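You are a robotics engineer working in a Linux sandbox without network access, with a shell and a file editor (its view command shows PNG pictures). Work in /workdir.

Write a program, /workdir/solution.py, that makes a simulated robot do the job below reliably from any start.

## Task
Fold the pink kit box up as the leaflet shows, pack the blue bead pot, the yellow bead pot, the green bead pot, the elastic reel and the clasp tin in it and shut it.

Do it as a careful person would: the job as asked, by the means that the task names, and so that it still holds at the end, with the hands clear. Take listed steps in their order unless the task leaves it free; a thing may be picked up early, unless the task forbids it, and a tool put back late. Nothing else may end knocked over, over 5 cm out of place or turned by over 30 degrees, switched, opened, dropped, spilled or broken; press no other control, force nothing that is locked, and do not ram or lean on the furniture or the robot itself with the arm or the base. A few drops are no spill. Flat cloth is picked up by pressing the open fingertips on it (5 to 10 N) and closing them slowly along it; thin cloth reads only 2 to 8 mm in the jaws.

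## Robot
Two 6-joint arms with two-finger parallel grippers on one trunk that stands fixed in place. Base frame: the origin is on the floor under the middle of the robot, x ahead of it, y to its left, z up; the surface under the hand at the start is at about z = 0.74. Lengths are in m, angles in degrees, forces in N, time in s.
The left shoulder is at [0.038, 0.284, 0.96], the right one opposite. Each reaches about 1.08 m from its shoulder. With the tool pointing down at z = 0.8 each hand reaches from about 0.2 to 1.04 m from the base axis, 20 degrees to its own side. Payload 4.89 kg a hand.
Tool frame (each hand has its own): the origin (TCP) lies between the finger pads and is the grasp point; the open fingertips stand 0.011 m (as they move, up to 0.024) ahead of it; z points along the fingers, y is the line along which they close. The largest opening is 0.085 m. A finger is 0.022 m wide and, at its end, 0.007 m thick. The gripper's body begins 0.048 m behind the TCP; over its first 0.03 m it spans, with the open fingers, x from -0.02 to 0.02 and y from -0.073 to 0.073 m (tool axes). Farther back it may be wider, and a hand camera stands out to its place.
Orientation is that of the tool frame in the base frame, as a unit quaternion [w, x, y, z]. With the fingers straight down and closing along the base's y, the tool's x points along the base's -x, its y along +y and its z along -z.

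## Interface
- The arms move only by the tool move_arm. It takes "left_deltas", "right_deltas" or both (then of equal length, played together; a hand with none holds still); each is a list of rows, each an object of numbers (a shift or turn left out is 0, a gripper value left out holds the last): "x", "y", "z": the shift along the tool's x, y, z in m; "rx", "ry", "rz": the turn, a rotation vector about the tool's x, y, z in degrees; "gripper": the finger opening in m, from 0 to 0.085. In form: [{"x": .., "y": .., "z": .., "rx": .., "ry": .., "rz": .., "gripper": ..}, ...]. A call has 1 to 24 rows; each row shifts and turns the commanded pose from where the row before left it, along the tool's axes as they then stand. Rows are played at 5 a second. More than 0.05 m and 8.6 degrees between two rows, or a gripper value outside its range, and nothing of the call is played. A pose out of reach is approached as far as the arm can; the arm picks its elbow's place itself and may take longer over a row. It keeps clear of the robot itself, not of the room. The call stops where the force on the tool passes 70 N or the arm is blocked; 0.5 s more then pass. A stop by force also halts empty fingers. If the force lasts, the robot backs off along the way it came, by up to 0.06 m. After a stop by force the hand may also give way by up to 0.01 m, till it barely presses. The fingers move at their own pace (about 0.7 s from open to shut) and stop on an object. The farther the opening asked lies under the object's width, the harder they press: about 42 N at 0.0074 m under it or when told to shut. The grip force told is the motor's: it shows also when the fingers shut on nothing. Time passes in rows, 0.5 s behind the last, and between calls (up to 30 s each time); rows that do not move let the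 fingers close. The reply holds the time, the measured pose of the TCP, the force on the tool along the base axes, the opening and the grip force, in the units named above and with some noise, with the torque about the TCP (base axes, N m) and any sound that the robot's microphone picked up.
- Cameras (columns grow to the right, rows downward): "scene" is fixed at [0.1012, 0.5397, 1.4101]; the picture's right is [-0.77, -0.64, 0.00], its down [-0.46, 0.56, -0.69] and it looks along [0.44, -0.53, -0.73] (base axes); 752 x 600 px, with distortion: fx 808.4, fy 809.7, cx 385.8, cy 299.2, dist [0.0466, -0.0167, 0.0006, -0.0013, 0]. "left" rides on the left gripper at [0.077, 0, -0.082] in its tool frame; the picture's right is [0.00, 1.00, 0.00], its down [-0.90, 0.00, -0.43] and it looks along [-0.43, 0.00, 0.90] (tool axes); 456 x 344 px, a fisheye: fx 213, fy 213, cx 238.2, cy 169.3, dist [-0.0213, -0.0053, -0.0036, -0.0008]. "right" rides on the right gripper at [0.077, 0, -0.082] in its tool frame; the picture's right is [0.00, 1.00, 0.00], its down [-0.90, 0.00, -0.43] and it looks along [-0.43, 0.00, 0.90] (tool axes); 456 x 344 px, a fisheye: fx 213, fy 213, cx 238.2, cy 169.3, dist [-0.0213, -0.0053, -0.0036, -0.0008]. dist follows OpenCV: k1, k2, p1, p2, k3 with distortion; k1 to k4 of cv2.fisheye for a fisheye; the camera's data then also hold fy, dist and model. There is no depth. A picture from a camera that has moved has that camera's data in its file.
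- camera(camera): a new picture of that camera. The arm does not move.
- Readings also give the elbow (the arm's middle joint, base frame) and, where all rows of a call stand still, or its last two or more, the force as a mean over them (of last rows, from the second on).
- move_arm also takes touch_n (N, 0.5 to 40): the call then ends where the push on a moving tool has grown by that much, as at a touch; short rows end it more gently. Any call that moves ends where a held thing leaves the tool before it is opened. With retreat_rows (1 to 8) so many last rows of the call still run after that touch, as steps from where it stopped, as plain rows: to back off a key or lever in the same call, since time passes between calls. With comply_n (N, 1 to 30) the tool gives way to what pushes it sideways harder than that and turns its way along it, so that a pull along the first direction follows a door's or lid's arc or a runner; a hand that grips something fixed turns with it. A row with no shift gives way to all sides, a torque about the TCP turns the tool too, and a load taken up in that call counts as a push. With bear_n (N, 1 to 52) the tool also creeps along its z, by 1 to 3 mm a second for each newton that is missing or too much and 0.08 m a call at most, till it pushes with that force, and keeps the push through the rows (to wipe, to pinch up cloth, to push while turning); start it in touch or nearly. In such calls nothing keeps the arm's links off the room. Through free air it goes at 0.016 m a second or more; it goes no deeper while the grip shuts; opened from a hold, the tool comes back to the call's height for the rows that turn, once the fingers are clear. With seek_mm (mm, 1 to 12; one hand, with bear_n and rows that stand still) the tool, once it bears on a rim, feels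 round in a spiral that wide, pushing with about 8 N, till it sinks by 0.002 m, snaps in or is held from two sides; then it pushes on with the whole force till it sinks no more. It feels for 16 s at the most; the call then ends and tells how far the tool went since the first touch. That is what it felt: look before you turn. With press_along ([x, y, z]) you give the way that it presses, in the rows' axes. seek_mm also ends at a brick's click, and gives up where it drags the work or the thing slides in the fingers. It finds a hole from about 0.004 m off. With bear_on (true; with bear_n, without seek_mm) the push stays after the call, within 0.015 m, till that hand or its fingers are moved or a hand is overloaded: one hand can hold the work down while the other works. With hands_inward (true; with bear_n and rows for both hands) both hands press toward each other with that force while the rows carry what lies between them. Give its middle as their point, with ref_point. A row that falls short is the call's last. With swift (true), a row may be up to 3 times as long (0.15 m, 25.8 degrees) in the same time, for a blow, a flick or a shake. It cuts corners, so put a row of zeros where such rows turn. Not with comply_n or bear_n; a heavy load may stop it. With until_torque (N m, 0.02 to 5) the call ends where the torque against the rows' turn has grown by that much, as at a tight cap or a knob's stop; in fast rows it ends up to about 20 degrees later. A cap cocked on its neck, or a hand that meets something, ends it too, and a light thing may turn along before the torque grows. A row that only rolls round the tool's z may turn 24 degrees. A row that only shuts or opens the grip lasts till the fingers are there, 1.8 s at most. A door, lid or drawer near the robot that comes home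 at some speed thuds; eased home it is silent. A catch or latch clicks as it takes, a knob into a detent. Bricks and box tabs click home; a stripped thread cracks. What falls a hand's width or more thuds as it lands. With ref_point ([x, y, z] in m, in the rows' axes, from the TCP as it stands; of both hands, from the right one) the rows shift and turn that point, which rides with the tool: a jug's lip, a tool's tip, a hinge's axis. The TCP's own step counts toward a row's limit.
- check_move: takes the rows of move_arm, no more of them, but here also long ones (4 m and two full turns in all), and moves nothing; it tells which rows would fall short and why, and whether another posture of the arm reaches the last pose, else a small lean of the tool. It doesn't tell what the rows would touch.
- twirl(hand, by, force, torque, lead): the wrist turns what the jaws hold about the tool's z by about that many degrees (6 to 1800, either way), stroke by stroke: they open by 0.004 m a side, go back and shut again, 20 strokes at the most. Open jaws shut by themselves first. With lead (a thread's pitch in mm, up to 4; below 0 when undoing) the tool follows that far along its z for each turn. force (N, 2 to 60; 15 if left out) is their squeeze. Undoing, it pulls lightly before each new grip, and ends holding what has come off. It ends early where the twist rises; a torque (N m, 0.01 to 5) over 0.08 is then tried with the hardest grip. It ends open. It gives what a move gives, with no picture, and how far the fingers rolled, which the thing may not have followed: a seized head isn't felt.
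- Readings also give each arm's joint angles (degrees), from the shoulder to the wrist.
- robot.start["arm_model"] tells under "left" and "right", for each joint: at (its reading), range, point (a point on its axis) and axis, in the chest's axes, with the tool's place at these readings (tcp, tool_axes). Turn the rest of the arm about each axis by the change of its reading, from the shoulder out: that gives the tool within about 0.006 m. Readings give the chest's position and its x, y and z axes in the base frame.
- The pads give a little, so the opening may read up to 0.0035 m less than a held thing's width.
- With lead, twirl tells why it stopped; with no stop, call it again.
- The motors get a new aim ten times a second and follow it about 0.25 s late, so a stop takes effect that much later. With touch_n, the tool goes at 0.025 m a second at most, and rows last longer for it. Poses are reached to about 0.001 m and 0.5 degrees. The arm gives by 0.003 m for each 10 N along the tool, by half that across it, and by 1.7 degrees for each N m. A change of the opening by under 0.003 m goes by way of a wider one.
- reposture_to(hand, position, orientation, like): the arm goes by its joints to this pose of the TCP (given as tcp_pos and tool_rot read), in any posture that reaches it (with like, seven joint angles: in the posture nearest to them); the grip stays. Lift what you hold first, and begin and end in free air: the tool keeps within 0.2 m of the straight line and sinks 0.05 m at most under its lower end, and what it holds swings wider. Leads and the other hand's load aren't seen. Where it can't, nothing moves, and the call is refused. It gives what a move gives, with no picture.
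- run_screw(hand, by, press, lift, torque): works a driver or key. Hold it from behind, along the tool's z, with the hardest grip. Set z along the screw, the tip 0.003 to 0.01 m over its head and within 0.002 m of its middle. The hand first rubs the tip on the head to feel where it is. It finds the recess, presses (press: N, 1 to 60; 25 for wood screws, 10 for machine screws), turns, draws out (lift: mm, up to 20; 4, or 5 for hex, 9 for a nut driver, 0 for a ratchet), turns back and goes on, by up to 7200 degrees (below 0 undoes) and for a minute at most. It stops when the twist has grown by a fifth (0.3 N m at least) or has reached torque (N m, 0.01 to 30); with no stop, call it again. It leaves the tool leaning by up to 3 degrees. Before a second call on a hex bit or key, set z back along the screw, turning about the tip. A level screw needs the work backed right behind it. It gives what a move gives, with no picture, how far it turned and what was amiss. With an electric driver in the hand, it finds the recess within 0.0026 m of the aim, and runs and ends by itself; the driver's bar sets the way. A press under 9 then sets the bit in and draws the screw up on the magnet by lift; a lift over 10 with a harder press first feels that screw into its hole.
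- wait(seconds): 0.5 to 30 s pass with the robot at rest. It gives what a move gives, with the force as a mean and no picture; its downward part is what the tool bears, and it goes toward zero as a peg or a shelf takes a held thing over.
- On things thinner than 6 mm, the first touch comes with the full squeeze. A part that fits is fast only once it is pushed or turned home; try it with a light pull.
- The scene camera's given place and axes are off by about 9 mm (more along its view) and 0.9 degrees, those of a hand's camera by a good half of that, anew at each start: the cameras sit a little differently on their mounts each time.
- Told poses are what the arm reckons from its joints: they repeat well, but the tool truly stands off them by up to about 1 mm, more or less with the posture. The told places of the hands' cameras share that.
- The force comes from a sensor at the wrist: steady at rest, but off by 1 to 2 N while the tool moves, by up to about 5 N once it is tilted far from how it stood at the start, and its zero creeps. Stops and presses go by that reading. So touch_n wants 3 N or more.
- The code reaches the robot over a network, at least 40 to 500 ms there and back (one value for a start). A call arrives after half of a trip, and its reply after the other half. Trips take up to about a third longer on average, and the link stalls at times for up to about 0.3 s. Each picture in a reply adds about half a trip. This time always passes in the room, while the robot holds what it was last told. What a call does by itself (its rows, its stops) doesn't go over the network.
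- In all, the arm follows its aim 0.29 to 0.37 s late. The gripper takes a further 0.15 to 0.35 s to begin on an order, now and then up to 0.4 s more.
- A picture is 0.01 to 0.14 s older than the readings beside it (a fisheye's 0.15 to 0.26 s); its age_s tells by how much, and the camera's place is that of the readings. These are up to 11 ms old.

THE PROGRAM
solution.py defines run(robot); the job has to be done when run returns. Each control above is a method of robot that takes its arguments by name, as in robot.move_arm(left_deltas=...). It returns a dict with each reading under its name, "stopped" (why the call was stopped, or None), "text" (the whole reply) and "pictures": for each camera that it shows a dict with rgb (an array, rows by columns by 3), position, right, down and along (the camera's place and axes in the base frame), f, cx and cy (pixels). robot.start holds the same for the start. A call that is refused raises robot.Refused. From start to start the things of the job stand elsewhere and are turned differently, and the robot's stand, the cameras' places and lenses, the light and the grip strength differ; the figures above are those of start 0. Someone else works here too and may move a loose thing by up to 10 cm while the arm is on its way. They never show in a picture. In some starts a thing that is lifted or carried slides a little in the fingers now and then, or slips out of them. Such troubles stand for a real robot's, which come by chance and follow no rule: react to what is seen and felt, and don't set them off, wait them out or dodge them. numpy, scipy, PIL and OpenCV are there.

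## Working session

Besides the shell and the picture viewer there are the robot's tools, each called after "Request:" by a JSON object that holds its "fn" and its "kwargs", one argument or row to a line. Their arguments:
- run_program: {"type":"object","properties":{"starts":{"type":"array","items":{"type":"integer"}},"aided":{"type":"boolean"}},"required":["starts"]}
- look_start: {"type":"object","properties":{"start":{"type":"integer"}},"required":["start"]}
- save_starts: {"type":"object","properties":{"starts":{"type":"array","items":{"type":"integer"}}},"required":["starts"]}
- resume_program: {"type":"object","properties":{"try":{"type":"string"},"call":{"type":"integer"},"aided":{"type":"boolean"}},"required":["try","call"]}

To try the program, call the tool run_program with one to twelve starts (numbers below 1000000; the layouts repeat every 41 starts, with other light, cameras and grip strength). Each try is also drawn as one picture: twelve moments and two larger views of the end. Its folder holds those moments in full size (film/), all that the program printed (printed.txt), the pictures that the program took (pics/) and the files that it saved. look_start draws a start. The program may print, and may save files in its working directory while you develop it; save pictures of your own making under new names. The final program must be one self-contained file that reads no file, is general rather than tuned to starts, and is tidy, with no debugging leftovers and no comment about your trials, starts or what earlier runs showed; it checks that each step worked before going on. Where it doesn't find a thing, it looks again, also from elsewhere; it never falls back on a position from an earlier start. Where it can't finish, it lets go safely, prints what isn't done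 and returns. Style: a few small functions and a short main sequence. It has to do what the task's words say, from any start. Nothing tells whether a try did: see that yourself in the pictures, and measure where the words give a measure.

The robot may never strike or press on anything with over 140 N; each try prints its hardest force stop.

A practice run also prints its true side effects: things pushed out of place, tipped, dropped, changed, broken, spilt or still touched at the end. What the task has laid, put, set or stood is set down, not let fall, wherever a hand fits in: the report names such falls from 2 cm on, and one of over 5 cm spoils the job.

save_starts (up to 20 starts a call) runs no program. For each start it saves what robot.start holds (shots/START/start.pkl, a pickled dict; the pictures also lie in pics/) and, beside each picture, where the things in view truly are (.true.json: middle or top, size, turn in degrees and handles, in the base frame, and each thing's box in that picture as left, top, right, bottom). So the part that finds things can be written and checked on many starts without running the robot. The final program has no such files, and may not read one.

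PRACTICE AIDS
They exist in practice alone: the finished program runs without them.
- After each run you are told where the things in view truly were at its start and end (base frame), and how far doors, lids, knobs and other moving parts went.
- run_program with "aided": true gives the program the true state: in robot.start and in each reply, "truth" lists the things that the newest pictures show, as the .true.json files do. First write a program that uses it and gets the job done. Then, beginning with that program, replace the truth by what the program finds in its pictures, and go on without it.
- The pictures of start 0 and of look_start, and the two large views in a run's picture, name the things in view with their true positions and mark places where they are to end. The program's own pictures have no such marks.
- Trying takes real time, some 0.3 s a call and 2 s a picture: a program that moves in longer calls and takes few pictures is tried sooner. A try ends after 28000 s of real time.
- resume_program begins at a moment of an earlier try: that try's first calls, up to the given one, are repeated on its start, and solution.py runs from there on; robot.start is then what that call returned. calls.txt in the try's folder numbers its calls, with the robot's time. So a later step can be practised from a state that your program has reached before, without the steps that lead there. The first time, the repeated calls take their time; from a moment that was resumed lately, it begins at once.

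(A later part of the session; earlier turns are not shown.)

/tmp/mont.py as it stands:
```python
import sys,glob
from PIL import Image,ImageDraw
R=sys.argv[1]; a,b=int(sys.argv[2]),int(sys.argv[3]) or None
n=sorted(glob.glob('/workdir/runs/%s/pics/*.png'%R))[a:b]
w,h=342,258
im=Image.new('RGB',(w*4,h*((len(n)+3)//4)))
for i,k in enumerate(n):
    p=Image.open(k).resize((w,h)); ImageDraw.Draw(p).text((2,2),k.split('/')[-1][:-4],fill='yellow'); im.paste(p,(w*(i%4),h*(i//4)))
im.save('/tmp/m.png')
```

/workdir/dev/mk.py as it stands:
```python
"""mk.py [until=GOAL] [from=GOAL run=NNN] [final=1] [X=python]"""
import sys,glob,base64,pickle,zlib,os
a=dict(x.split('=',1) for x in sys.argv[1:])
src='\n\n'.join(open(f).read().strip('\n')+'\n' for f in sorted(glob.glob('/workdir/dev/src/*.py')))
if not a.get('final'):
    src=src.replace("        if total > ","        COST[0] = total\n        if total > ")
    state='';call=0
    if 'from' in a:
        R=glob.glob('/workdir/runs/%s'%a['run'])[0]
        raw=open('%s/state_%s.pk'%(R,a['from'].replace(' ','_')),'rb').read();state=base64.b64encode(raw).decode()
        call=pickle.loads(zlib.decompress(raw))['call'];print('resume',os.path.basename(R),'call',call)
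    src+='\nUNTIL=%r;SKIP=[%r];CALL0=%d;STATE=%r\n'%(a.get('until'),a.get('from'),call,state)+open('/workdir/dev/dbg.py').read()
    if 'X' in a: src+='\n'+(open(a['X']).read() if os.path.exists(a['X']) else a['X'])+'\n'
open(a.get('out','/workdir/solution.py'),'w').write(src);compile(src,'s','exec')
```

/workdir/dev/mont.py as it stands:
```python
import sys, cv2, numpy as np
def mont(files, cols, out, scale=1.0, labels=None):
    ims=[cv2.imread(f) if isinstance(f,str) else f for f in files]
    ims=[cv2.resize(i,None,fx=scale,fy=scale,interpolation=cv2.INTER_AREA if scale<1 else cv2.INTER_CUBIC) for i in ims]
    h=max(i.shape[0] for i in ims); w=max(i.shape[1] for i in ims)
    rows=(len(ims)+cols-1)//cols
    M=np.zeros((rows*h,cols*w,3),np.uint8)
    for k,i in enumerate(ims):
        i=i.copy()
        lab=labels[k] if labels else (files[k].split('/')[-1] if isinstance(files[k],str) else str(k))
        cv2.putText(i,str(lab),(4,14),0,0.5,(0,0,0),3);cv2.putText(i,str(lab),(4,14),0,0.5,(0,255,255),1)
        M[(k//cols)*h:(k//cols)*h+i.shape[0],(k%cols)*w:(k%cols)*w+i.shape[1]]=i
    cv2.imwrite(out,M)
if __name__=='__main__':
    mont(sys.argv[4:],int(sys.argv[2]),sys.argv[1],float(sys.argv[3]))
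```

View /tmp/m.png

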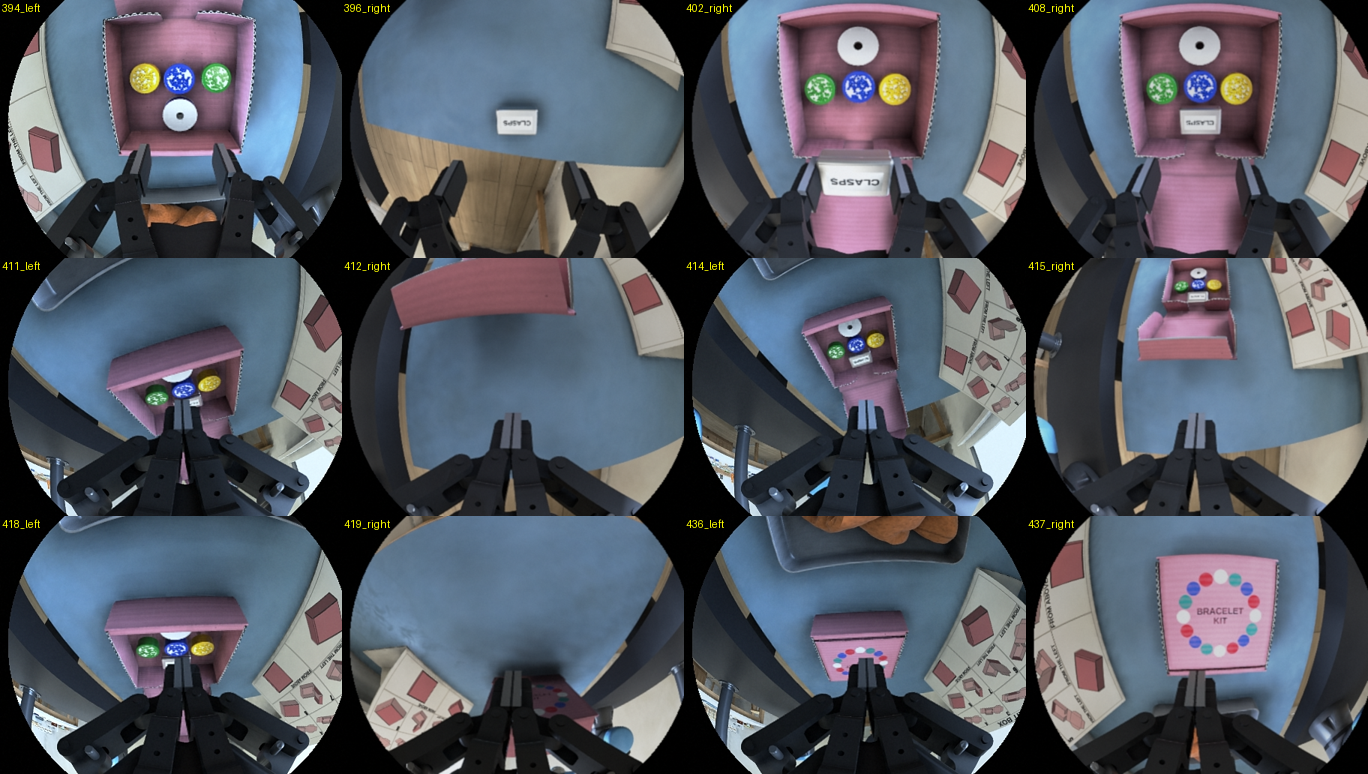

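```bash
cd /workdir && python3 /tmp/mont.py 078_start210 -19 -3
```

```text
(no output)
```

View /tmp/m.png

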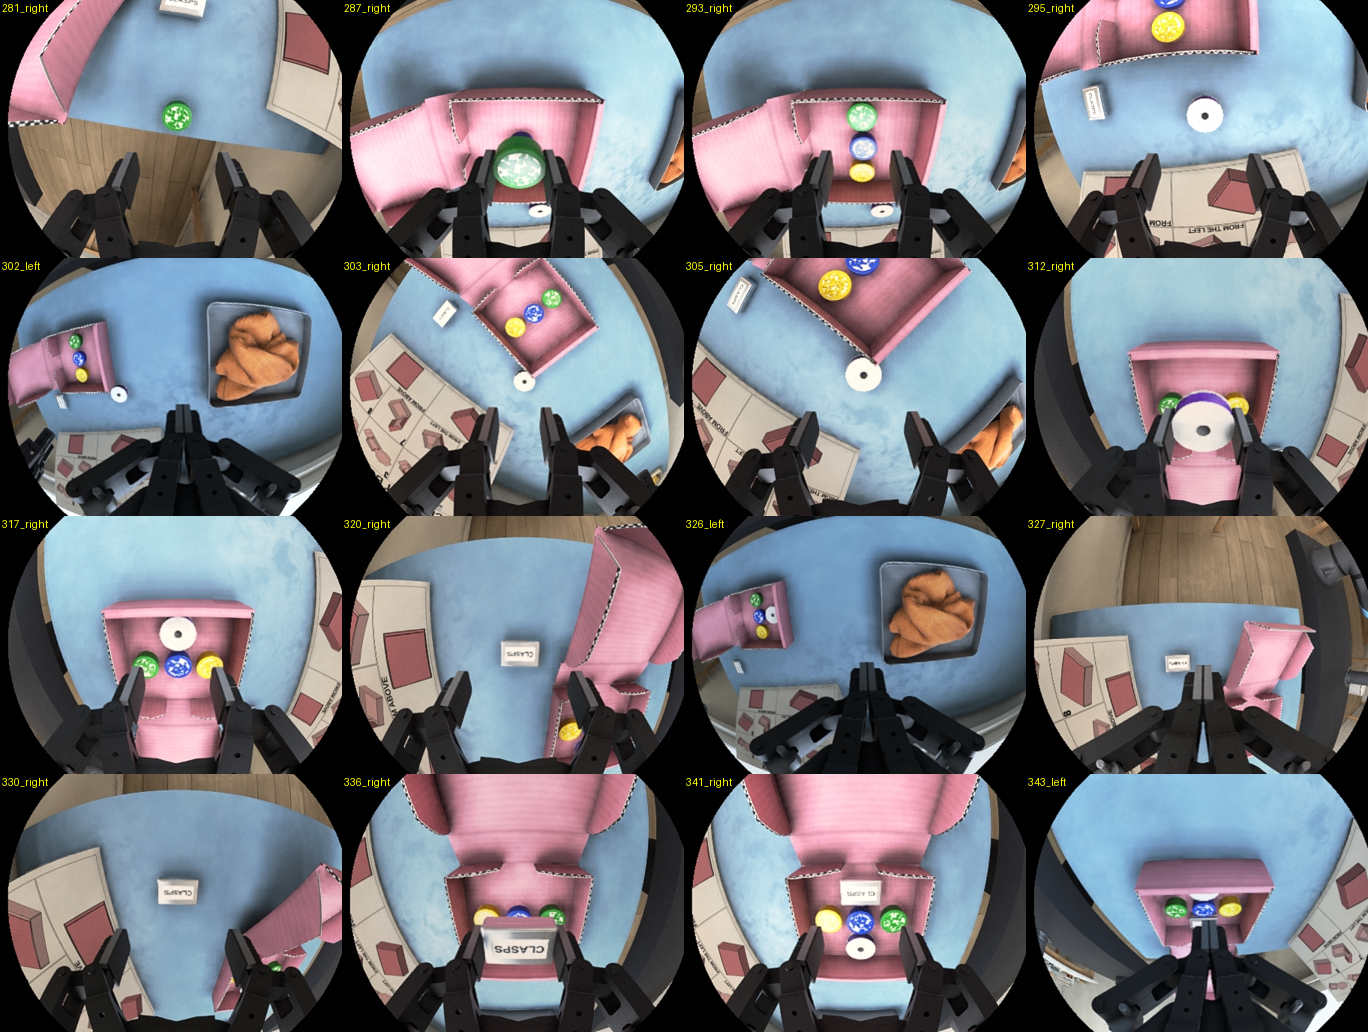

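```bash
cd /workdir && python3 dev/mk.py final=1 && cp solution.py dev/final_080.py && rm -rf dev/src_080 && cp -r dev/src dev/src_080 && awk 'length>120' solution.py | wc -l; diff dev/final_078.py dev/final_080.py
```

```text
0
23a24
> ENDS = {'back': 1, 'front': -1}
130c131
<         for end, sy in (('front', -1), ('back', 1)):
---
>         for end, sy in ENDS.items():
937c938,939
<         gaps = [norm(places - pose[:2, 3]) - 0.025 for pose in cell.things.values()]
---
>         gaps = [norm(places - pose[:2, 3]) - np.hypot(*THINGS[name]) / 2 - 0.003 * len(cell.failed)
>                 for name, pose in cell.things.items()]
950,955c952,953
< def make_room(cell, borne, free):
<     """Slides the box to where the next folds can be made: by its front wall, or under a fingertip."""
<     walled = cell.box.angles['inner wall'] > 45
<     x, y, yaw = best_move(cell, borne, free, range(-20, 21, 5) if walled else [0])
<     if not (x or y or yaw):
<         return
---
> def slide_box(cell, walled, x, y, yaw):
>     """Slides the box by its front wall, or under a fingertip while it has none."""
970a969,978
> def make_room(cell, borne, free):
>     """Gets the box to where the next fold can be made."""
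>     walled = cell.box.angles['inner wall'] > 45
>     for _ in range(2):
>         move = best_move(cell, borne, free, range(-20, 21, 5) if walled else [0])
>         if not move.any():
>             return
>         slide_box(cell, walled, *move)
> 
> 
1046c1054
<     name, sx, sy = f'{side} {end} ear', SIDES[side], 1 if end == 'back' else -1
---
>     name, sx, sy = f'{side} {end} ear', SIDES[side], ENDS[end]
1321,1324c1329,1332
<     room = floor, [*grid((-0.155, 0.155), [0]), *grid((-0.14, 0.14), (-0.135, 0.135))]
<     for side in SIDES:
<         yield f'{side} side up', room, fold_up, (f'{side} side', 152, 15, 88)
<     for end, side in product(('back', 'front'), SIDES):
---
>     for side, sx in SIDES.items():
>         yield f'{side} side up', (floor, [(0.154 * sx, 0, 0)]), fold_up, (f'{side} side', 152, 15, 88)
>     for (end, sy), (side, sx) in product(ENDS.items(), SIDES.items()):
>         room = floor, [(0.128 * sx, 0.115 * sy, 0), (0.135 * sx, 0.14 * sy, 0)]
1328,1329c1336,1337
<     room = [*floor, *grid((-0.04, 0.04), [0.2])], grid((-0.145, 0.145), [0.22])
<     for side in SIDES:
---
>     for side, sx in SIDES.items():
>         room = [*floor, (0.04 * sx, 0.2, 0)], [(0.14 * sx, 0.22, 0)]
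```

Request:
{"fn": "run_program", "kwargs": {
  "starts": [259,264,251,284,248,247,280,261,267,270,266,283]
}}

```text
start 259: the program ran to its end; ended at 798 s after 332 calls; force stops 0; side effects: none; picture: runs/080_start259/film.png
truly, at the start (base frame, m): pink kit box middle [0.337, 0.038, 0.741], turned 171.0 degrees; bead pot middle [0.458, 0.224, 0.748], turned 77.0 degrees; pink kit box inside top [0.336, 0.036, 0.743], turned 171.0 degrees; bead pot middle [0.48, -0.135, 0.748], turned -24.0 degrees; bead pot middle [0.554, 0.067, 0.748], turned 147.0 degrees; elastic reel middle [0.557, -0.056, 0.748], turned -85.0 degrees; clasp tin middle [0.512, -0.25, 0.748], turned -170.0 degrees; leaflet middle [0.703, 0.077, 0.873], turned -91.0 degrees; pink kit box left front ear middle [0.454, 0.128, 0.741], turned to -0.0 degrees (shut 90.0, open 0.0); pink kit box inner wall middle [0.362, 0.199, 0.741], turned to 0.0 degrees (shut 90.0, open 0.0); orange t-shirt middle [0.437, 0.424, 0.77], its own corners (two of the hem, then the upper outer ends) [[0.455, 0.416, 0.745], [0.421, 0.475, 0.745], [0.399, 0.511, 0.749], [0.503, 0.351, 0.745]], the middle of its top edge [0.437, 0.539, 0.745], 24% lying open; pink kit box wall top middle [0.358, 0.171, 0.741], turned to -0.0 degrees (shut 90.0, open 0.0); pink kit box front wall middle [0.354, 0.143, 0.741], turned to -0.0 degrees (shut 90.0, open 0.0); pink kit box left side middle [0.437, 0.022, 0.741], turned to -0.0 degrees (shut 90.0, open 0.0); grey basket middle [0.43, 0.44, 0.76], turned -90.0 degrees; pink kit box right front ear middle [0.253, 0.16, 0.741], turned to -0.0 degrees (shut 90.0, open 0.0)
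truly, at the end (base frame, m): pink kit box middle [0.365, 0.02, 0.741], turned -179.0 degrees; pink kit box inside top [0.365, 0.018, 0.743], turned -179.0 degrees; orange t-shirt middle [0.437, 0.424, 0.77], its own corners (two of the hem, then the upper outer ends) [[0.455, 0.416, 0.745], [0.421, 0.475, 0.745], [0.399, 0.511, 0.749], [0.503, 0.351, 0.745]], the middle of its top edge [0.437, 0.539, 0.745], 24% lying open; grey basket middle [0.43, 0.44, 0.76], turned -90.0 degrees; pink kit box wall top middle [0.364, 0.099, 0.792], turned to 82.0 degrees (shut 90.0, open 0.0); pink kit box front wall middle [0.363, 0.102, 0.767], turned to 89.5 degrees (shut 90.0, open 0.0); pink kit box inner wall middle [0.364, 0.095, 0.768], turned to 97.1 degrees (shut 90.0, open 0.0); pink kit box lid flap middle [0.364, 0.09, 0.769], turned to 86.4 degrees (shut 90.0, open 0.0)
truly, parts that move: pink kit box left front ear turns from 90 (shut) to 0 (open) degrees: -0 at the start, -28.8 to 165.5 on the way, 89.6 at the end; pink kit box inner wall turns from 90 (shut) to 0 (open) degrees: 0 at the start, 0 to 100.2 on the way, 97.1 at the end; pink kit box wall top turns from 90 (shut) to 0 (open) degrees: -0 at the start, -0 to 96.2 on the way, 82 at the end; pink kit box front wall turns from 90 (shut) to 0 (open) degrees: -0 at the start, -0.2 to 90.5 on the way, 89.5 at the end; pink kit box left side turns from 90 (shut) to 0 (open) degrees: -0 at the start, -0 to 147 on the way, 89.7 at the end; pink kit box right front ear turns from 90 (shut) to 0 (open) degrees: -0 at the start, -28.7 to 171 on the way, 89.6 at the end; pink kit box left lid wing turns from 90 (shut) to 0 (open) degrees: 0 at the start, 0 to 151.7 on the way, 90.6 at the end; pink kit box lid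 turns from 90 (shut) to 0 (open) degrees: 0 at the start, -0.1 to 93.3 on the way, 93.3 at the end
green bead pot packed: the fingers missed the green bead pot
The box is packed and shut.

start 264: the program ran to its end; ended at 743 s after 333 calls; force stops 0; side effects: none; picture: runs/080_start264/film.png
truly, at the start (base frame, m): pink kit box middle [0.342, -0.01, 0.741], turned -173.0 degrees; bead pot middle [0.525, -0.236, 0.748], turned -165.0 degrees; pink kit box inside top [0.342, -0.011, 0.743], turned -173.0 degrees; bead pot middle [0.532, 0.145, 0.748], turned 112.0 degrees; bead pot middle [0.527, -0.065, 0.748], turned 3.0 degrees; elastic reel middle [0.531, 0.03, 0.748], turned -44.0 degrees; clasp tin middle [0.574, -0.308, 0.748], turned 70.0 degrees; pink kit box left lid wing middle [0.458, -0.208, 0.741], turned to 0.0 degrees (shut 90.0, open 0.0); leaflet middle [0.725, -0.032, 0.873], turned -80.0 degrees; pink kit box lid flap middle [0.379, -0.312, 0.741], turned to 0.0 degrees (shut 90.0, open 0.0); pink kit box lid middle [0.367, -0.216, 0.741], turned to 0.0 degrees (shut 90.0, open 0.0); pink kit box left back ear middle [0.456, -0.103, 0.741], turned to 0.0 degrees (shut 90.0, open 0.0); pink kit box left front ear middle [0.429, 0.109, 0.741], turned to -0.0 degrees (shut 90.0, open 0.0); orange t-shirt middle [0.437, 0.374, 0.77], its own corners (two of the hem, then the upper outer ends) [[0.455, 0.366, 0.745], [0.421, 0.425, 0.745], [0.399, 0.461, 0.749], [0.503, 0.301, 0.745]], the middle of its top edge [0.437, 0.489, 0.745], 24% lying open; pink kit box right lid wing middle [0.277, -0.231, 0.741], turned to 0.0 degrees (shut 90.0, open 0.0); pink kit box back wall middle [0.355, -0.116, 0.741], turned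 to -0.0 degrees (shut 90.0, open 0.0)
truly, at the end (base frame, m): pink kit box inside top [0.361, 0.065, 0.743], turned -178.0 degrees; orange t-shirt middle [0.437, 0.376, 0.77], its own corners (two of the hem, then the upper outer ends) [[0.454, 0.368, 0.745], [0.421, 0.426, 0.745], [0.399, 0.463, 0.749], [0.502, 0.302, 0.745]], the middle of its top edge [0.437, 0.491, 0.745], 24% lying open; grey basket middle [0.43, 0.392, 0.76], turned -90.0 degrees; pink kit box wall top middle [0.359, 0.145, 0.792], turned to 82.2 degrees (shut 90.0, open 0.0); pink kit box front wall middle [0.359, 0.148, 0.767], turned to 89.5 degrees (shut 90.0, open 0.0); pink kit box inner wall middle [0.359, 0.141, 0.768], turned to 96.9 degrees (shut 90.0, open 0.0); pink kit box lid flap middle [0.359, 0.137, 0.771], turned to 87.0 degrees (shut 90.0, open 0.0)
truly, parts that move: pink kit box left lid wing turns from 90 (shut) to 0 (open) degrees: 0 at the start, 0 to 157.6 on the way, 94.4 at the end; pink kit box lid flap turns from 90 (shut) to 0 (open) degrees: 0 at the start, 0 to 144.7 on the way, 87 at the end; pink kit box lid turns from 90 (shut) to 0 (open) degrees: 0 at the start, -1.6 to 92.7 on the way, 92.7 at the end; pink kit box left back ear turns from 90 (shut) to 0 (open) degrees: 0 at the start, -37.6 to 167.6 on the way, 89.4 at the end; pink kit box left front ear turns from 90 (shut) to 0 (open) degrees: -0 at the start, -37.6 to 168.6 on the way, 89.6 at the end; pink kit box right lid wing turns from 90 (shut) to 0 (open) degrees: 0 at the start, 0 to 150.6 on the way, 90 at the end; pink kit box back wall turns from 90 (shut) to 0 (open) degrees: -0 at the start, -0.2 to 36.7 on the way, 36.7 at the end; pink kit box inner wall turns from 90 (shut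) to 0 (open) degrees: 0 at the start, 0 to 103.8 on the way, 96.9 at the end
The box is packed and shut.

start 251: the program ran to its end; ended at 718 s after 326 calls; force stops 0; side effects: none; picture: runs/080_start251/film.png
truly, at the start (base frame, m): pink kit box middle [0.329, 0.001, 0.741], turned -178.0 degrees; bead pot middle [0.538, 0.217, 0.748], turned -121.0 degrees; pink kit box inside top [0.329, -0.001, 0.743], turned -178.0 degrees; bead pot middle [0.54, 0.302, 0.748], turned 74.0 degrees; bead pot middle [0.548, -0.155, 0.748], turned 107.0 degrees; elastic reel middle [0.553, 0.075, 0.748], turned -115.0 degrees; clasp tin middle [0.521, -0.085, 0.748], turned -1.0 degrees; orange t-shirt middle [0.437, 0.474, 0.77], its own corners (two of the hem, then the upper outer ends) [[0.455, 0.466, 0.745], [0.421, 0.525, 0.745], [0.399, 0.561, 0.749], [0.503, 0.401, 0.745]], the middle of its top edge [0.437, 0.589, 0.745], 24% lying open; grey basket middle [0.43, 0.49, 0.76], turned -90.0 degrees; pink kit box left lid wing middle [0.427, -0.208, 0.741], turned to 0.0 degrees (shut 90.0, open 0.0); pink kit box left back ear middle [0.433, -0.102, 0.741], turned to 0.0 degrees (shut 90.0, open 0.0); pink kit box left front ear middle [0.427, 0.111, 0.741], turned to -0.0 degrees (shut 90.0, open 0.0); pink kit box lid middle [0.335, -0.207, 0.741], turned to -0.0 degrees (shut 90.0, open 0.0); leaflet middle [0.738, 0.024, 0.873], turned -85.0 degrees; pink kit box back wall middle [0.332, -0.106, 0.741], turned to -0.0 degrees (shut 90.0, open 0.0); pink kit box left side middle [0.43, 0.004, 0.741], turned to -0.0 degrees (shut 90.0, open 0.0)
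truly, at the end (base frame, m): pink kit box middle [0.384, 0.064, 0.741], turned -178.0 degrees; pink kit box inside top [0.384, 0.063, 0.743], turned -178.0 degrees; orange t-shirt middle [0.437, 0.474, 0.77], its own corners (two of the hem, then the upper outer ends) [[0.455, 0.466, 0.745], [0.421, 0.525, 0.745], [0.399, 0.561, 0.749], [0.503, 0.401, 0.745]], the middle of its top edge [0.437, 0.589, 0.745], 24% lying open; grey basket middle [0.43, 0.49, 0.76], turned -90.0 degrees; pink kit box wall top middle [0.381, 0.143, 0.792], turned to 81.6 degrees (shut 90.0, open 0.0); pink kit box front wall middle [0.381, 0.146, 0.767], turned to 89.5 degrees (shut 90.0, open 0.0); pink kit box inner wall middle [0.381, 0.139, 0.768], turned to 97.5 degrees (shut 90.0, open 0.0); pink kit box lid flap middle [0.382, 0.134, 0.77], turned to 87.0 degrees (shut 90.0, open 0.0)
truly, parts that move: pink kit box left lid wing turns from 90 (shut) to 0 (open) degrees: 0 at the start, 0 to 151.7 on the way, 90.6 at the end; pink kit box left back ear turns from 90 (shut) to 0 (open) degrees: 0 at the start, -44.7 to 168.4 on the way, 89.4 at the end; pink kit box left front ear turns from 90 (shut) to 0 (open) degrees: -0 at the start, -44.7 to 168 on the way, 89.6 at the end; pink kit box lid turns from 90 (shut) to 0 (open) degrees: -0 at the start, -1 to 92.7 on the way, 92.7 at the end; pink kit box back wall turns from 90 (shut) to 0 (open) degrees: -0 at the start, -0.2 to 35.8 on the way, 34 at the end; pink kit box left side turns from 90 (shut) to 0 (open) degrees: -0 at the start, -0 to 150.7 on the way, 89.8 at the end; pink kit box inner wall turns from 90 (shut) to 0 (open) degrees: -0 at the start, -0 to 100.9 on the way, 97.5 at the end; pink kit box wall top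 turns from 90 (shut) to 0 (open) degrees: -0 at the start, -0 to 96.9 on the way, 81.6 at the end
The box is packed and shut.

start 284: the program ran to its end; ended at 764 s after 347 calls; force stops 0; side effects: none; picture: runs/080_start284/film.png
truly, at the start (base frame, m): pink kit box middle [0.317, 0.017, 0.741], turned 171.0 degrees; bead pot middle [0.499, 0.154, 0.748], turned 159.0 degrees; pink kit box inside top [0.317, 0.015, 0.743], turned 171.0 degrees; bead pot middle [0.557, 0.226, 0.748], turned -174.0 degrees; bead pot middle [0.514, 0.069, 0.748], turned -38.0 degrees; elastic reel middle [0.511, -0.061, 0.748], turned -81.0 degrees; clasp tin middle [0.479, -0.172, 0.748], turned 8.0 degrees; orange t-shirt middle [0.437, 0.474, 0.77], its own corners (two of the hem, then the upper outer ends) [[0.455, 0.466, 0.745], [0.421, 0.525, 0.745], [0.399, 0.561, 0.749], [0.503, 0.401, 0.745]], the middle of its top edge [0.437, 0.589, 0.745], 24% lying open; leaflet middle [0.71, 0.037, 0.873], turned -90.0 degrees; grey basket middle [0.43, 0.49, 0.76], turned -90.0 degrees; pink kit box left lid wing middle [0.375, -0.206, 0.741], turned to 0.0 degrees (shut 90.0, open 0.0); pink kit box left back ear middle [0.401, -0.104, 0.741], turned to 0.0 degrees (shut 90.0, open 0.0); pink kit box left front ear middle [0.434, 0.108, 0.741], turned to -0.0 degrees (shut 90.0, open 0.0)
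truly, at the end (base frame, m): pink kit box inside top [0.373, 0.194, 0.743], turned 177.0 degrees; orange t-shirt middle [0.437, 0.474, 0.77], its own corners (two of the hem, then the upper outer ends) [[0.455, 0.466, 0.745], [0.421, 0.525, 0.745], [0.399, 0.561, 0.749], [0.503, 0.401, 0.745]], the middle of its top edge [0.437, 0.589, 0.745], 24% lying open; pink kit box wall top middle [0.378, 0.274, 0.792], turned to 83.3 degrees (shut 90.0, open 0.0); grey basket middle [0.43, 0.49, 0.76], turned -90.0 degrees; pink kit box front wall middle [0.378, 0.278, 0.767], turned to 89.5 degrees (shut 90.0, open 0.0); pink kit box lid flap middle [0.377, 0.266, 0.771], turned to 87.1 degrees (shut 90.0, open 0.0); pink kit box inner wall middle [0.377, 0.271, 0.768], turned to 95.9 degrees (shut 90.0, open 0.0); pink kit box lid middle [0.373, 0.189, 0.791], turned to 92.5 degrees (shut 90.0, open 0.0); pink kit box left side middle [0.45, 0.192, 0.767], turned to 90.0 degrees (shut 90.0, open 0.0); pink kit box right lid wing middle [0.301, 0.196, 0.772], turned to 89.8 degrees (shut 90.0, open 0.0); pink kit box right side middle [0.297, 0.2, 0.767], turned to 89.8 degrees (shut 90.0, open 0.0); pink kit box back wall middle [0.369, 0.113, 0.767], turned to 87.5 degrees (shut 90.0, open 0.0)
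truly, parts that move: pink kit box left lid wing turns from 90 (shut) to 0 (open) degrees: 0 at the start, 0 to 155 on the way, 92.7 at the end; pink kit box left back ear turns from 90 (shut) to 0 (open) degrees: 0 at the start, -49.6 to 169.2 on the way, 89.4 at the end; pink kit box left front ear turns from 90 (shut) to 0 (open) degrees: -0 at the start, -49.6 to 172 on the way, 89.6 at the end; pink kit box lid turns from 90 (shut) to 0 (open) degrees: -0 at the start, -1.4 to 92.5 on the way, 92.5 at the end; pink kit box front wall turns from 90 (shut) to 0 (open) degrees: -0 at the start, -0.2 to 90.5 on the way, 89.5 at the end; pink kit box wall top turns from 90 (shut) to 0 (open) degrees: -0 at the start, -0 to 97.2 on the way, 83.3 at the end; pink kit box inner wall turns from 90 (shut) to 0 (open) degrees: -0 at the start, -0 to 99.6 on the way, 95.9 at the end; pink kit box right lid wing turns from 90 (shut) to 0 (open) degrees: 0 at the start, 0 to 150.4 on the way, 89.8 at the end
The box is packed and shut.

start 248: the program ran to its end; ended at 785 s after 345 calls; force stops 0; side effects: none; picture: runs/080_start248/film.png
truly, at the start (base frame, m): pink kit box middle [0.345, 0.126, 0.741], turned 166.0 degrees; bead pot middle [0.549, 0.278, 0.748], turned 173.0 degrees; pink kit box inside top [0.345, 0.124, 0.743], turned 166.0 degrees; bead pot middle [0.533, 0.117, 0.748], turned -114.0 degrees; bead pot middle [0.537, 0.192, 0.748], turned 152.0 degrees; elastic reel middle [0.506, -0.02, 0.748], turned 63.0 degrees; clasp tin middle [0.533, -0.16, 0.748], turned 171.0 degrees; orange t-shirt middle [0.437, 0.474, 0.77], its own corners (two of the hem, then the upper outer ends) [[0.455, 0.466, 0.745], [0.421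, 0.525, 0.745], [0.399, 0.561, 0.749], [0.503, 0.401, 0.745]], the middle of its top edge [0.437, 0.589, 0.745], 24% lying open; pink kit box left front ear middle [0.47, 0.205, 0.741], turned to -0.0 degrees (shut 90.0, open 0.0); pink kit box inner wall middle [0.386, 0.284, 0.741], turned to 0.0 degrees (shut 90.0, open 0.0); pink kit box wall top middle [0.379, 0.257, 0.741], turned to -0.0 degrees (shut 90.0, open 0.0); grey basket middle [0.43, 0.49, 0.76], turned -90.0 degrees; pink kit box front wall middle [0.372, 0.229, 0.741], turned to -0.0 degrees (shut 90.0, open 0.0); leaflet middle [0.727, 0.118, 0.873], turned -93.0 degrees; pink kit box left back ear middle [0.417, -0.002, 0.741], turned to 0.0 degrees (shut 90.0, open 0.0); pink kit box left lid wing middle [0.381, -0.102, 0.741], turned to 0.0 degrees (shut 90.0, open 0.0)
truly, at the end (base frame, m): pink kit box middle [0.355, 0.064, 0.741], turned -175.0 degrees; pink kit box inside top [0.356, 0.062, 0.743], turned -175.0 degrees; orange t-shirt middle [0.437, 0.474, 0.77], its own corners (two of the hem, then the upper outer ends) [[0.455, 0.466, 0.745], [0.421, 0.525, 0.745], [0.399, 0.561, 0.749], [0.503, 0.401, 0.745]], the middle of its top edge [0.437, 0.589, 0.745], 24% lying open; grey basket middle [0.43, 0.49, 0.76], turned -90.0 degrees; pink kit box wall top middle [0.349, 0.142, 0.792], turned to 82.8 degrees (shut 90.0, open 0.0); pink kit box front wall middle [0.349, 0.145, 0.767], turned to 89.5 degrees (shut 90.0, open 0.0); pink kit box inner wall middle [0.349, 0.138, 0.768], turned to 96.3 degrees (shut 90.0, open 0.0); pink kit box lid flap middle [0.35, 0.134, 0.77], turned to 86.9 degrees (shut 90.0, open 0.0); pink kit box right front ear middle [0.302, 0.138, 0.767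], turned to 89.6 degrees (shut 90.0, open 0.0)
truly, parts that move: pink kit box left front ear turns from 90 (shut) to 0 (open) degrees: -0 at the start, -36.4 to 167.3 on the way, 89.6 at the end; pink kit box inner wall turns from 90 (shut) to 0 (open) degrees: 0 at the start, 0 to 99.4 on the way, 96.3 at the end; pink kit box wall top turns from 90 (shut) to 0 (open) degrees: -0 at the start, -0 to 97.1 on the way, 82.8 at the end; pink kit box front wall turns from 90 (shut) to 0 (open) degrees: -0 at the start, -0.1 to 90.5 on the way, 89.5 at the end; pink kit box left back ear turns from 90 (shut) to 0 (open) degrees: 0 at the start, -36.4 to 168.5 on the way, 89.4 at the end; pink kit box left lid wing turns from 90 (shut) to 0 (open) degrees: 0 at the start, 0 to 152.4 on the way, 91 at the end; pink kit box lid turns from 90 (shut) to 0 (open) degrees: 0 at the start, -0.1 to 92.8 on the way, 92.8 at the end; pink kit box right front ear turns from 90 (shut) to 0 (open) degrees: -0 at the start, -35.8 to 168.6 on the way, 89.6 at the end
The box is packed and shut.

start 247: the program ran to its end; ended at 883 s after 340 calls; force stops 0; side effects: none; picture: runs/080_start247/film.png
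truly, at the start (base frame, m): pink kit box middle [0.341, 0.008, 0.741], turned -180.0 degrees; bead pot middle [0.466, 0.201, 0.748], turned -145.0 degrees; pink kit box inside top [0.341, 0.007, 0.743], turned -180.0 degrees; bead pot middle [0.553, 0.153, 0.748], turned -145.0 degrees; bead pot middle [0.556, -0.137, 0.748], turned 127.0 degrees; elastic reel middle [0.523, -0.021, 0.748], turned -111.0 degrees; clasp tin middle [0.534, -0.232, 0.748], turned -153.0 degrees; pink kit box left lid wing middle [0.433, -0.203, 0.741], turned to 0.0 degrees (shut 90.0, open 0.0); pink kit box lid flap middle [0.342, -0.297, 0.741], turned to 0.0 degrees (shut 90.0, open 0.0); pink kit box lid middle [0.342, -0.2, 0.741], turned to 0.0 degrees (shut 90.0, open 0.0); pink kit box left back ear middle [0.443, -0.098, 0.741], turned to 0.0 degrees (shut 90.0, open 0.0); leaflet middle [0.714, -0.028, 0.873], turned -87.0 degrees; pink kit box back wall middle [0.342, -0.099, 0.741], turned to -0.0 degrees (shut 90.0, open 0.0); pink kit box right lid wing middle [0.251, -0.203, 0.741], turned to 0.0 degrees (shut 90.0, open 0.0); pink kit box left front ear middle [0.443, 0.116, 0.741], turned to -0.0 degrees (shut 90.0, open 0.0); orange t-shirt middle [0.437, 0.424, 0.77], its own corners (two of the hem, then the upper outer ends) [[0.455, 0.416, 0.745], [0.421, 0.475, 0.745], [0.399, 0.511, 0.749], [0.503, 0.351, 0.745]], the middle of its top edge [0.437, 0.539, 0.745], 24% lying open
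truly, at the end (base frame, m): pink kit box inside top [0.316, 0.077, 0.743], turned -163.0 degrees; orange t-shirt middle [0.437, 0.424, 0.77], its own corners (two of the hem, then the upper outer ends) [[0.455, 0.416, 0.745], [0.421, 0.475, 0.745], [0.399, 0.511, 0.749], [0.503, 0.351, 0.745]], the middle of its top edge [0.437, 0.539, 0.745], 24% lying open; grey basket middle [0.43, 0.44, 0.76], turned -90.0 degrees; pink kit box wall top middle [0.292, 0.153, 0.792], turned to 83.5 degrees (shut 90.0, open 0.0); pink kit box front wall middle [0.291, 0.156, 0.767], turned to 89.5 degrees (shut 90.0, open 0.0); pink kit box inner wall middle [0.293, 0.15, 0.768], turned to 95.7 degrees (shut 90.0, open 0.0); pink kit box lid flap middle [0.295, 0.145, 0.769], turned to 86.6 degrees (shut 90.0, open 0.0); pink kit box left side middle [0.389, 0.101, 0.767], turned to 89.7 degrees (shut 90.0, open 0.0)
truly, parts that move: pink kit box left lid wing turns from 90 (shut) to 0 (open) degrees: 0 at the start, 0 to 153.1 on the way, 91.5 at the end; pink kit box lid flap turns from 90 (shut) to 0 (open) degrees: 0 at the start, 0 to 144.8 on the way, 86.6 at the end; pink kit box lid turns from 90 (shut) to 0 (open) degrees: 0 at the start, -1.4 to 93.1 on the way, 93.1 at the end; pink kit box left back ear turns from 90 (shut) to 0 (open) degrees: 0 at the start, -38.6 to 170.9 on the way, 89.4 at the end; pink kit box back wall turns from 90 (shut) to 0 (open) degrees: -0 at the start, -0.2 to 36 on the way, 36 at the end; pink kit box right lid wing turns from 90 (shut) to 0 (open) degrees: 0 at the start, 0 to 151 on the way, 90.2 at the end; pink kit box left front ear turns from 90 (shut) to 0 (open) degrees: -0 at the start, -38.7 to 171.3 on the way, 89.6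 at the end; pink kit box inner wall turns from 90 (shut) to 0 (open) degrees: 0 at the start, 0 to 100.2 on the way, 95.7 at the end
lid shut: the arm does not reach that far
The box is packed and shut.

start 280: the program ran to its end; ended at 738 s after 320 calls; force stops 0; side effects: none; picture: runs/080_start280/film.png
truly, at the start (base frame, m): pink kit box middle [0.332, 0.122, 0.741], turned -174.0 degrees; bead pot middle [0.528, 0.241, 0.748], turned 73.0 degrees; pink kit box inside top [0.333, 0.12, 0.743], turned -174.0 degrees; bead pot middle [0.552, 0.317, 0.748], turned -148.0 degrees; bead pot middle [0.56, 0.131, 0.748], turned -50.0 degrees; elastic reel middle [0.567, -0.116, 0.748], turned -130.0 degrees; clasp tin middle [0.539, -0.029, 0.748], turned 101.0 degrees; orange t-shirt middle [0.437, 0.524, 0.77], its own corners (two of the hem, then the upper outer ends) [[0.455, 0.516, 0.745], [0.421, 0.575, 0.745], [0.399, 0.611, 0.749], [0.503, 0.451, 0.745]], the middle of its top edge [0.437, 0.639, 0.745], 24% lying open; grey basket middle [0.43, 0.54, 0.76], turned -90.0 degrees; pink kit box left lid wing middle [0.446, -0.079, 0.741], turned to 0.0 degrees (shut 90.0, open 0.0); pink kit box left back ear middle [0.445, 0.027, 0.741], turned to 0.0 degrees (shut 90.0, open 0.0); pink kit box left front ear middle [0.422, 0.239, 0.741], turned to -0.0 degrees (shut 90.0, open 0.0); leaflet middle [0.744, 0.167, 0.873], turned -89.0 degrees; pink kit box lid middle [0.354, -0.086, 0.741], turned to 0.0 degrees (shut 90.0, open 0.0); pink kit box left side middle [0.434, 0.132, 0.741], turned to -0.0 degrees (shut 90.0, open 0.0); pink kit box back wall middle [0.344, 0.015, 0.741], turned to -0.0 degrees (shut 90.0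, open 0.0)
truly, at the end (base frame, m): pink kit box middle [0.37, 0.045, 0.741], turned -177.0 degrees; pink kit box inside top [0.37, 0.044, 0.743], turned -177.0 degrees; orange t-shirt middle [0.437, 0.524, 0.77], its own corners (two of the hem, then the upper outer ends) [[0.455, 0.516, 0.745], [0.421, 0.575, 0.745], [0.399, 0.611, 0.749], [0.503, 0.451, 0.745]], the middle of its top edge [0.437, 0.639, 0.745], 24% lying open; grey basket middle [0.43, 0.54, 0.76], turned -90.0 degrees; pink kit box wall top middle [0.366, 0.124, 0.792], turned to 81.4 degrees (shut 90.0, open 0.0); pink kit box front wall middle [0.365, 0.127, 0.767], turned to 89.5 degrees (shut 90.0, open 0.0); pink kit box lid flap middle [0.366, 0.116, 0.773], turned to 87.6 degrees (shut 90.0, open 0.0); pink kit box inner wall middle [0.366, 0.12, 0.768], turned to 97.7 degrees (shut 90.0, open 0.0); pink kit box right front ear middle [0.318, 0.121, 0.767], turned to 89.6 degrees (shut 90.0, open 0.0)
truly, parts that move: pink kit box left lid wing turns from 90 (shut) to 0 (open) degrees: 0 at the start, 0 to 152.1 on the way, 90.9 at the end; pink kit box left back ear turns from 90 (shut) to 0 (open) degrees: 0 at the start, -38.4 to 168.5 on the way, 89.4 at the end; pink kit box left front ear turns from 90 (shut) to 0 (open) degrees: -0 at the start, -38.5 to 168 on the way, 89.6 at the end; pink kit box lid turns from 90 (shut) to 0 (open) degrees: 0 at the start, -0.3 to 92 on the way, 92 at the end; pink kit box left side turns from 90 (shut) to 0 (open) degrees: -0 at the start, -0 to 149.2 on the way, 89.8 at the end; pink kit box back wall turns from 90 (shut) to 0 (open) degrees: -0 at the start, -0.1 to 36.2 on the way, 36.2 at the end; pink kit box inner wall turns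 from 90 (shut) to 0 (open) degrees: 0 at the start, 0 to 100.7 on the way, 97.7 at the end; pink kit box wall top turns from 90 (shut) to 0 (open) degrees: -0 at the start, -0 to 97 on the way, 81.4 at the end
The box is packed and shut.

start 261: the program ran to its end; ended at 719 s after 295 calls; force stops 0; side effects: none; picture: runs/080_start261/film.png
truly, at the start (base frame, m): pink kit box middle [0.41, 0.131, 0.741], turned -170.0 degrees; bead pot middle [0.579, 0.194, 0.748], turned -147.0 degrees; pink kit box inside top [0.41, 0.129, 0.743], turned -170.0 degrees; bead pot middle [0.619, 0.126, 0.748], turned -122.0 degrees; bead pot middle [0.611, 0.057, 0.748], turned -142.0 degrees; elastic reel middle [0.62, -0.052, 0.748], turned 122.0 degrees; clasp tin middle [0.563, -0.2, 0.748], turned 106.0 degrees; pink kit box left lid wing middle [0.536, -0.061, 0.741], turned to 0.0 degrees (shut 90.0, open 0.0); pink kit box lid flap middle [0.463, -0.169, 0.741], turned to 0.0 degrees (shut 90.0, open 0.0); pink kit box lid middle [0.446, -0.074, 0.741], turned to 0.0 degrees (shut 90.0, open 0.0); pink kit box left back ear middle [0.528, 0.044, 0.741], turned to 0.0 degrees (shut 90.0, open 0.0); pink kit box back wall middle [0.428, 0.026, 0.741], turned to -0.0 degrees (shut 90.0, open 0.0); pink kit box right lid wing middle [0.356, -0.093, 0.741], turned to 0.0 degrees (shut 90.0, open 0.0); leaflet middle [0.784, 0.066, 0.873], turned -89.0 degrees; orange t-shirt middle [0.487, 0.474, 0.77], its own corners (two of the hem, then the upper outer ends) [[0.505, 0.466, 0.745], [0.471, 0.525, 0.745], [0.449, 0.561, 0.749], [0.553, 0.401, 0.745]], the middle of its top edge [0.487, 0.589, 0.745], 24% lying open; pink kit box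 right back ear middle [0.328, 0.009, 0.741], turned to 0.0 degrees (shut 90.0, open 0.0)
truly, at the end (base frame, m): pink kit box middle [0.407, 0.081, 0.741], turned -165.0 degrees; pink kit box inside top [0.408, 0.08, 0.743], turned -165.0 degrees; orange t-shirt middle [0.487, 0.474, 0.77], its own corners (two of the hem, then the upper outer ends) [[0.505, 0.466, 0.745], [0.471, 0.525, 0.745], [0.449, 0.561, 0.749], [0.553, 0.401, 0.745]], the middle of its top edge [0.487, 0.589, 0.745], 24% lying open; grey basket middle [0.48, 0.49, 0.76], turned -90.0 degrees; pink kit box wall top middle [0.387, 0.157, 0.792], turned to 83.2 degrees (shut 90.0, open 0.0); pink kit box front wall middle [0.387, 0.161, 0.767], turned to 89.5 degrees (shut 90.0, open 0.0); pink kit box lid flap middle [0.39, 0.149, 0.772], turned to 87.3 degrees (shut 90.0, open 0.0); pink kit box inner wall middle [0.388, 0.154, 0.768], turned to 95.9 degrees (shut 90.0, open 0.0); pink kit box lid middle [0.409, 0.074, 0.792], turned to 92.3 degrees (shut 90.0, open 0.0); pink kit box left lid wing middle [0.477, 0.096, 0.773], turned to 91.4 degrees (shut 90.0, open 0.0); pink kit box left side middle [0.481, 0.101, 0.767], turned to 89.7 degrees (shut 90.0, open 0.0)
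truly, parts that move: pink kit box left lid wing turns from 90 (shut) to 0 (open) degrees: 0 at the start, 0 to 152.9 on the way, 91.4 at the end; pink kit box lid flap turns from 90 (shut) to 0 (open) degrees: 0 at the start, 0 to 145.1 on the way, 87.3 at the end; pink kit box lid turns from 90 (shut) to 0 (open) degrees: 0 at the start, -0.9 to 92.3 on the way, 92.3 at the end; pink kit box left back ear turns from 90 (shut) to 0 (open) degrees: 0 at the start, -27.9 to 167 on the way, 89.4 at the end; pink kit box back wall turns from 90 (shut) to 0 (open) degrees: -0 at the start, -0.1 to 37.1 on the way, 37.1 at the end; pink kit box right lid wing turns from 90 (shut) to 0 (open) degrees: 0 at the start, 0 to 149.4 on the way, 89.2 at the end; pink kit box right back ear turns from 90 (shut) to 0 (open) degrees: 0 at the start, -28.1 to 169.1 on the way, 88.1 at the end; pink kit box left front ear turns from 90 (shut) to 0 (open) degrees: -0 at the start, -27.9 to 167.2 on the way, 89.6 at the end
The box is packed and shut.

start 267: the program ran to its end; ended at 795 s after 317 calls; force stops 0; side effects: none; picture: runs/080_start267/film.png
truly, at the start (base frame, m): pink kit box middle [0.419, 0.199, 0.741], turned 156.0 degrees; bead pot middle [0.591, 0.299, 0.748], turned -67.0 degrees; pink kit box inside top [0.419, 0.198, 0.743], turned 156.0 degrees; bead pot middle [0.603, 0.146, 0.748], turned 123.0 degrees; bead pot middle [0.688, -0.118, 0.748], turned -16.0 degrees; elastic reel middle [0.595, 0.061, 0.748], turned -142.0 degrees; clasp tin middle [0.499, -0.111, 0.748], turned -156.0 degrees; leaflet middle [0.764, 0.186, 0.873], turned -95.0 degrees; orange t-shirt middle [0.487, 0.524, 0.77], its own corners (two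 of the hem, then the upper outer ends) [[0.505, 0.516, 0.745], [0.471, 0.575, 0.745], [0.449, 0.611, 0.749], [0.553, 0.451, 0.745]], the middle of its top edge [0.487, 0.639, 0.745], 24% lying open; pink kit box left front ear middle [0.556, 0.255, 0.741], turned to -0.0 degrees (shut 90.0, open 0.0); pink kit box inner wall middle [0.487, 0.348, 0.741], turned to 0.0 degrees (shut 90.0, open 0.0); pink kit box left lid wing middle [0.415, -0.031, 0.741], turned to 0.0 degrees (shut 90.0, open 0.0); pink kit box left back ear middle [0.468, 0.061, 0.741], turned to 0.0 degrees (shut 90.0, open 0.0); pink kit box wall top middle [0.475, 0.322, 0.741], turned to -0.0 degrees (shut 90.0, open 0.0); grey basket middle [0.48, 0.54, 0.76], turned -90.0 degrees; pink kit box front wall middle [0.464, 0.296, 0.741], turned to -0.0 degrees (shut 90.0, open 0.0)
truly, at the end (base frame, m): pink kit box middle [0.438, 0.217, 0.741], turned 167.0 degrees; pink kit box wall top middle [0.455, 0.293, 0.792], turned to 82.6 degrees (shut 90.0, open 0.0); orange t-shirt middle [0.487, 0.524, 0.77], its own corners (two of the hem, then the upper outer ends) [[0.505, 0.516, 0.745], [0.471, 0.575, 0.745], [0.449, 0.611, 0.749], [0.553, 0.451, 0.745]], the middle of its top edge [0.487, 0.639, 0.745], 24% lying open; pink kit box front wall middle [0.456, 0.297, 0.767], turned to 89.5 degrees (shut 90.0, open 0.0); pink kit box lid flap middle [0.453, 0.285, 0.771], turned to 87.1 degrees (shut 90.0, open 0.0); pink kit box inner wall middle [0.454, 0.29, 0.768], turned to 96.5 degrees (shut 90.0, open 0.0); pink kit box lid middle [0.436, 0.21, 0.791], turned to 92.6 degrees (shut 90.0, open 0.0); grey basket middle [0.48, 0.54, 0.76], turned -90.0 degrees; pink kit box right lid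 wing middle [0.367, 0.229, 0.772], turned to 91.0 degrees (shut 90.0, open 0.0); pink kit box right side middle [0.363, 0.234, 0.767], turned to 89.8 degrees (shut 90.0, open 0.0); pink kit box left side middle [0.512, 0.2, 0.767], turned to 89.7 degrees (shut 90.0, open 0.0); pink kit box back wall middle [0.419, 0.136, 0.767], turned to 87.5 degrees (shut 90.0, open 0.0)
truly, parts that move: pink kit box left front ear turns from 90 (shut) to 0 (open) degrees: -0 at the start, -28.3 to 168.9 on the way, 89.6 at the end; pink kit box inner wall turns from 90 (shut) to 0 (open) degrees: 0 at the start, 0 to 99.8 on the way, 96.5 at the end; pink kit box left lid wing turns from 90 (shut) to 0 (open) degrees: 0 at the start, 0 to 154 on the way, 92.1 at the end; pink kit box left back ear turns from 90 (shut) to 0 (open) degrees: 0 at the start, -28.2 to 170.9 on the way, 89.4 at the end; pink kit box wall top turns from 90 (shut) to 0 (open) degrees: -0 at the start, -0 to 96.9 on the way, 82.6 at the end; pink kit box front wall turns from 90 (shut) to 0 (open) degrees: -0 at the start, -0.2 to 90.5 on the way, 89.5 at the end; pink kit box right front ear turns from 90 (shut) to 0 (open) degrees: -0 at the start, -39.8 to 169.1 on the way, 89.6 at the end; pink kit box lid turns from 90 (shut) to 0 (open) degrees: 0 at the start, 0 to 92.6 on the way, 92.6 at the end
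The box is packed and shut.

start 270: the program ran to its end; ended at 717 s after 310 calls; force stops 0; side effects: none; picture: runs/080_start270/film.png
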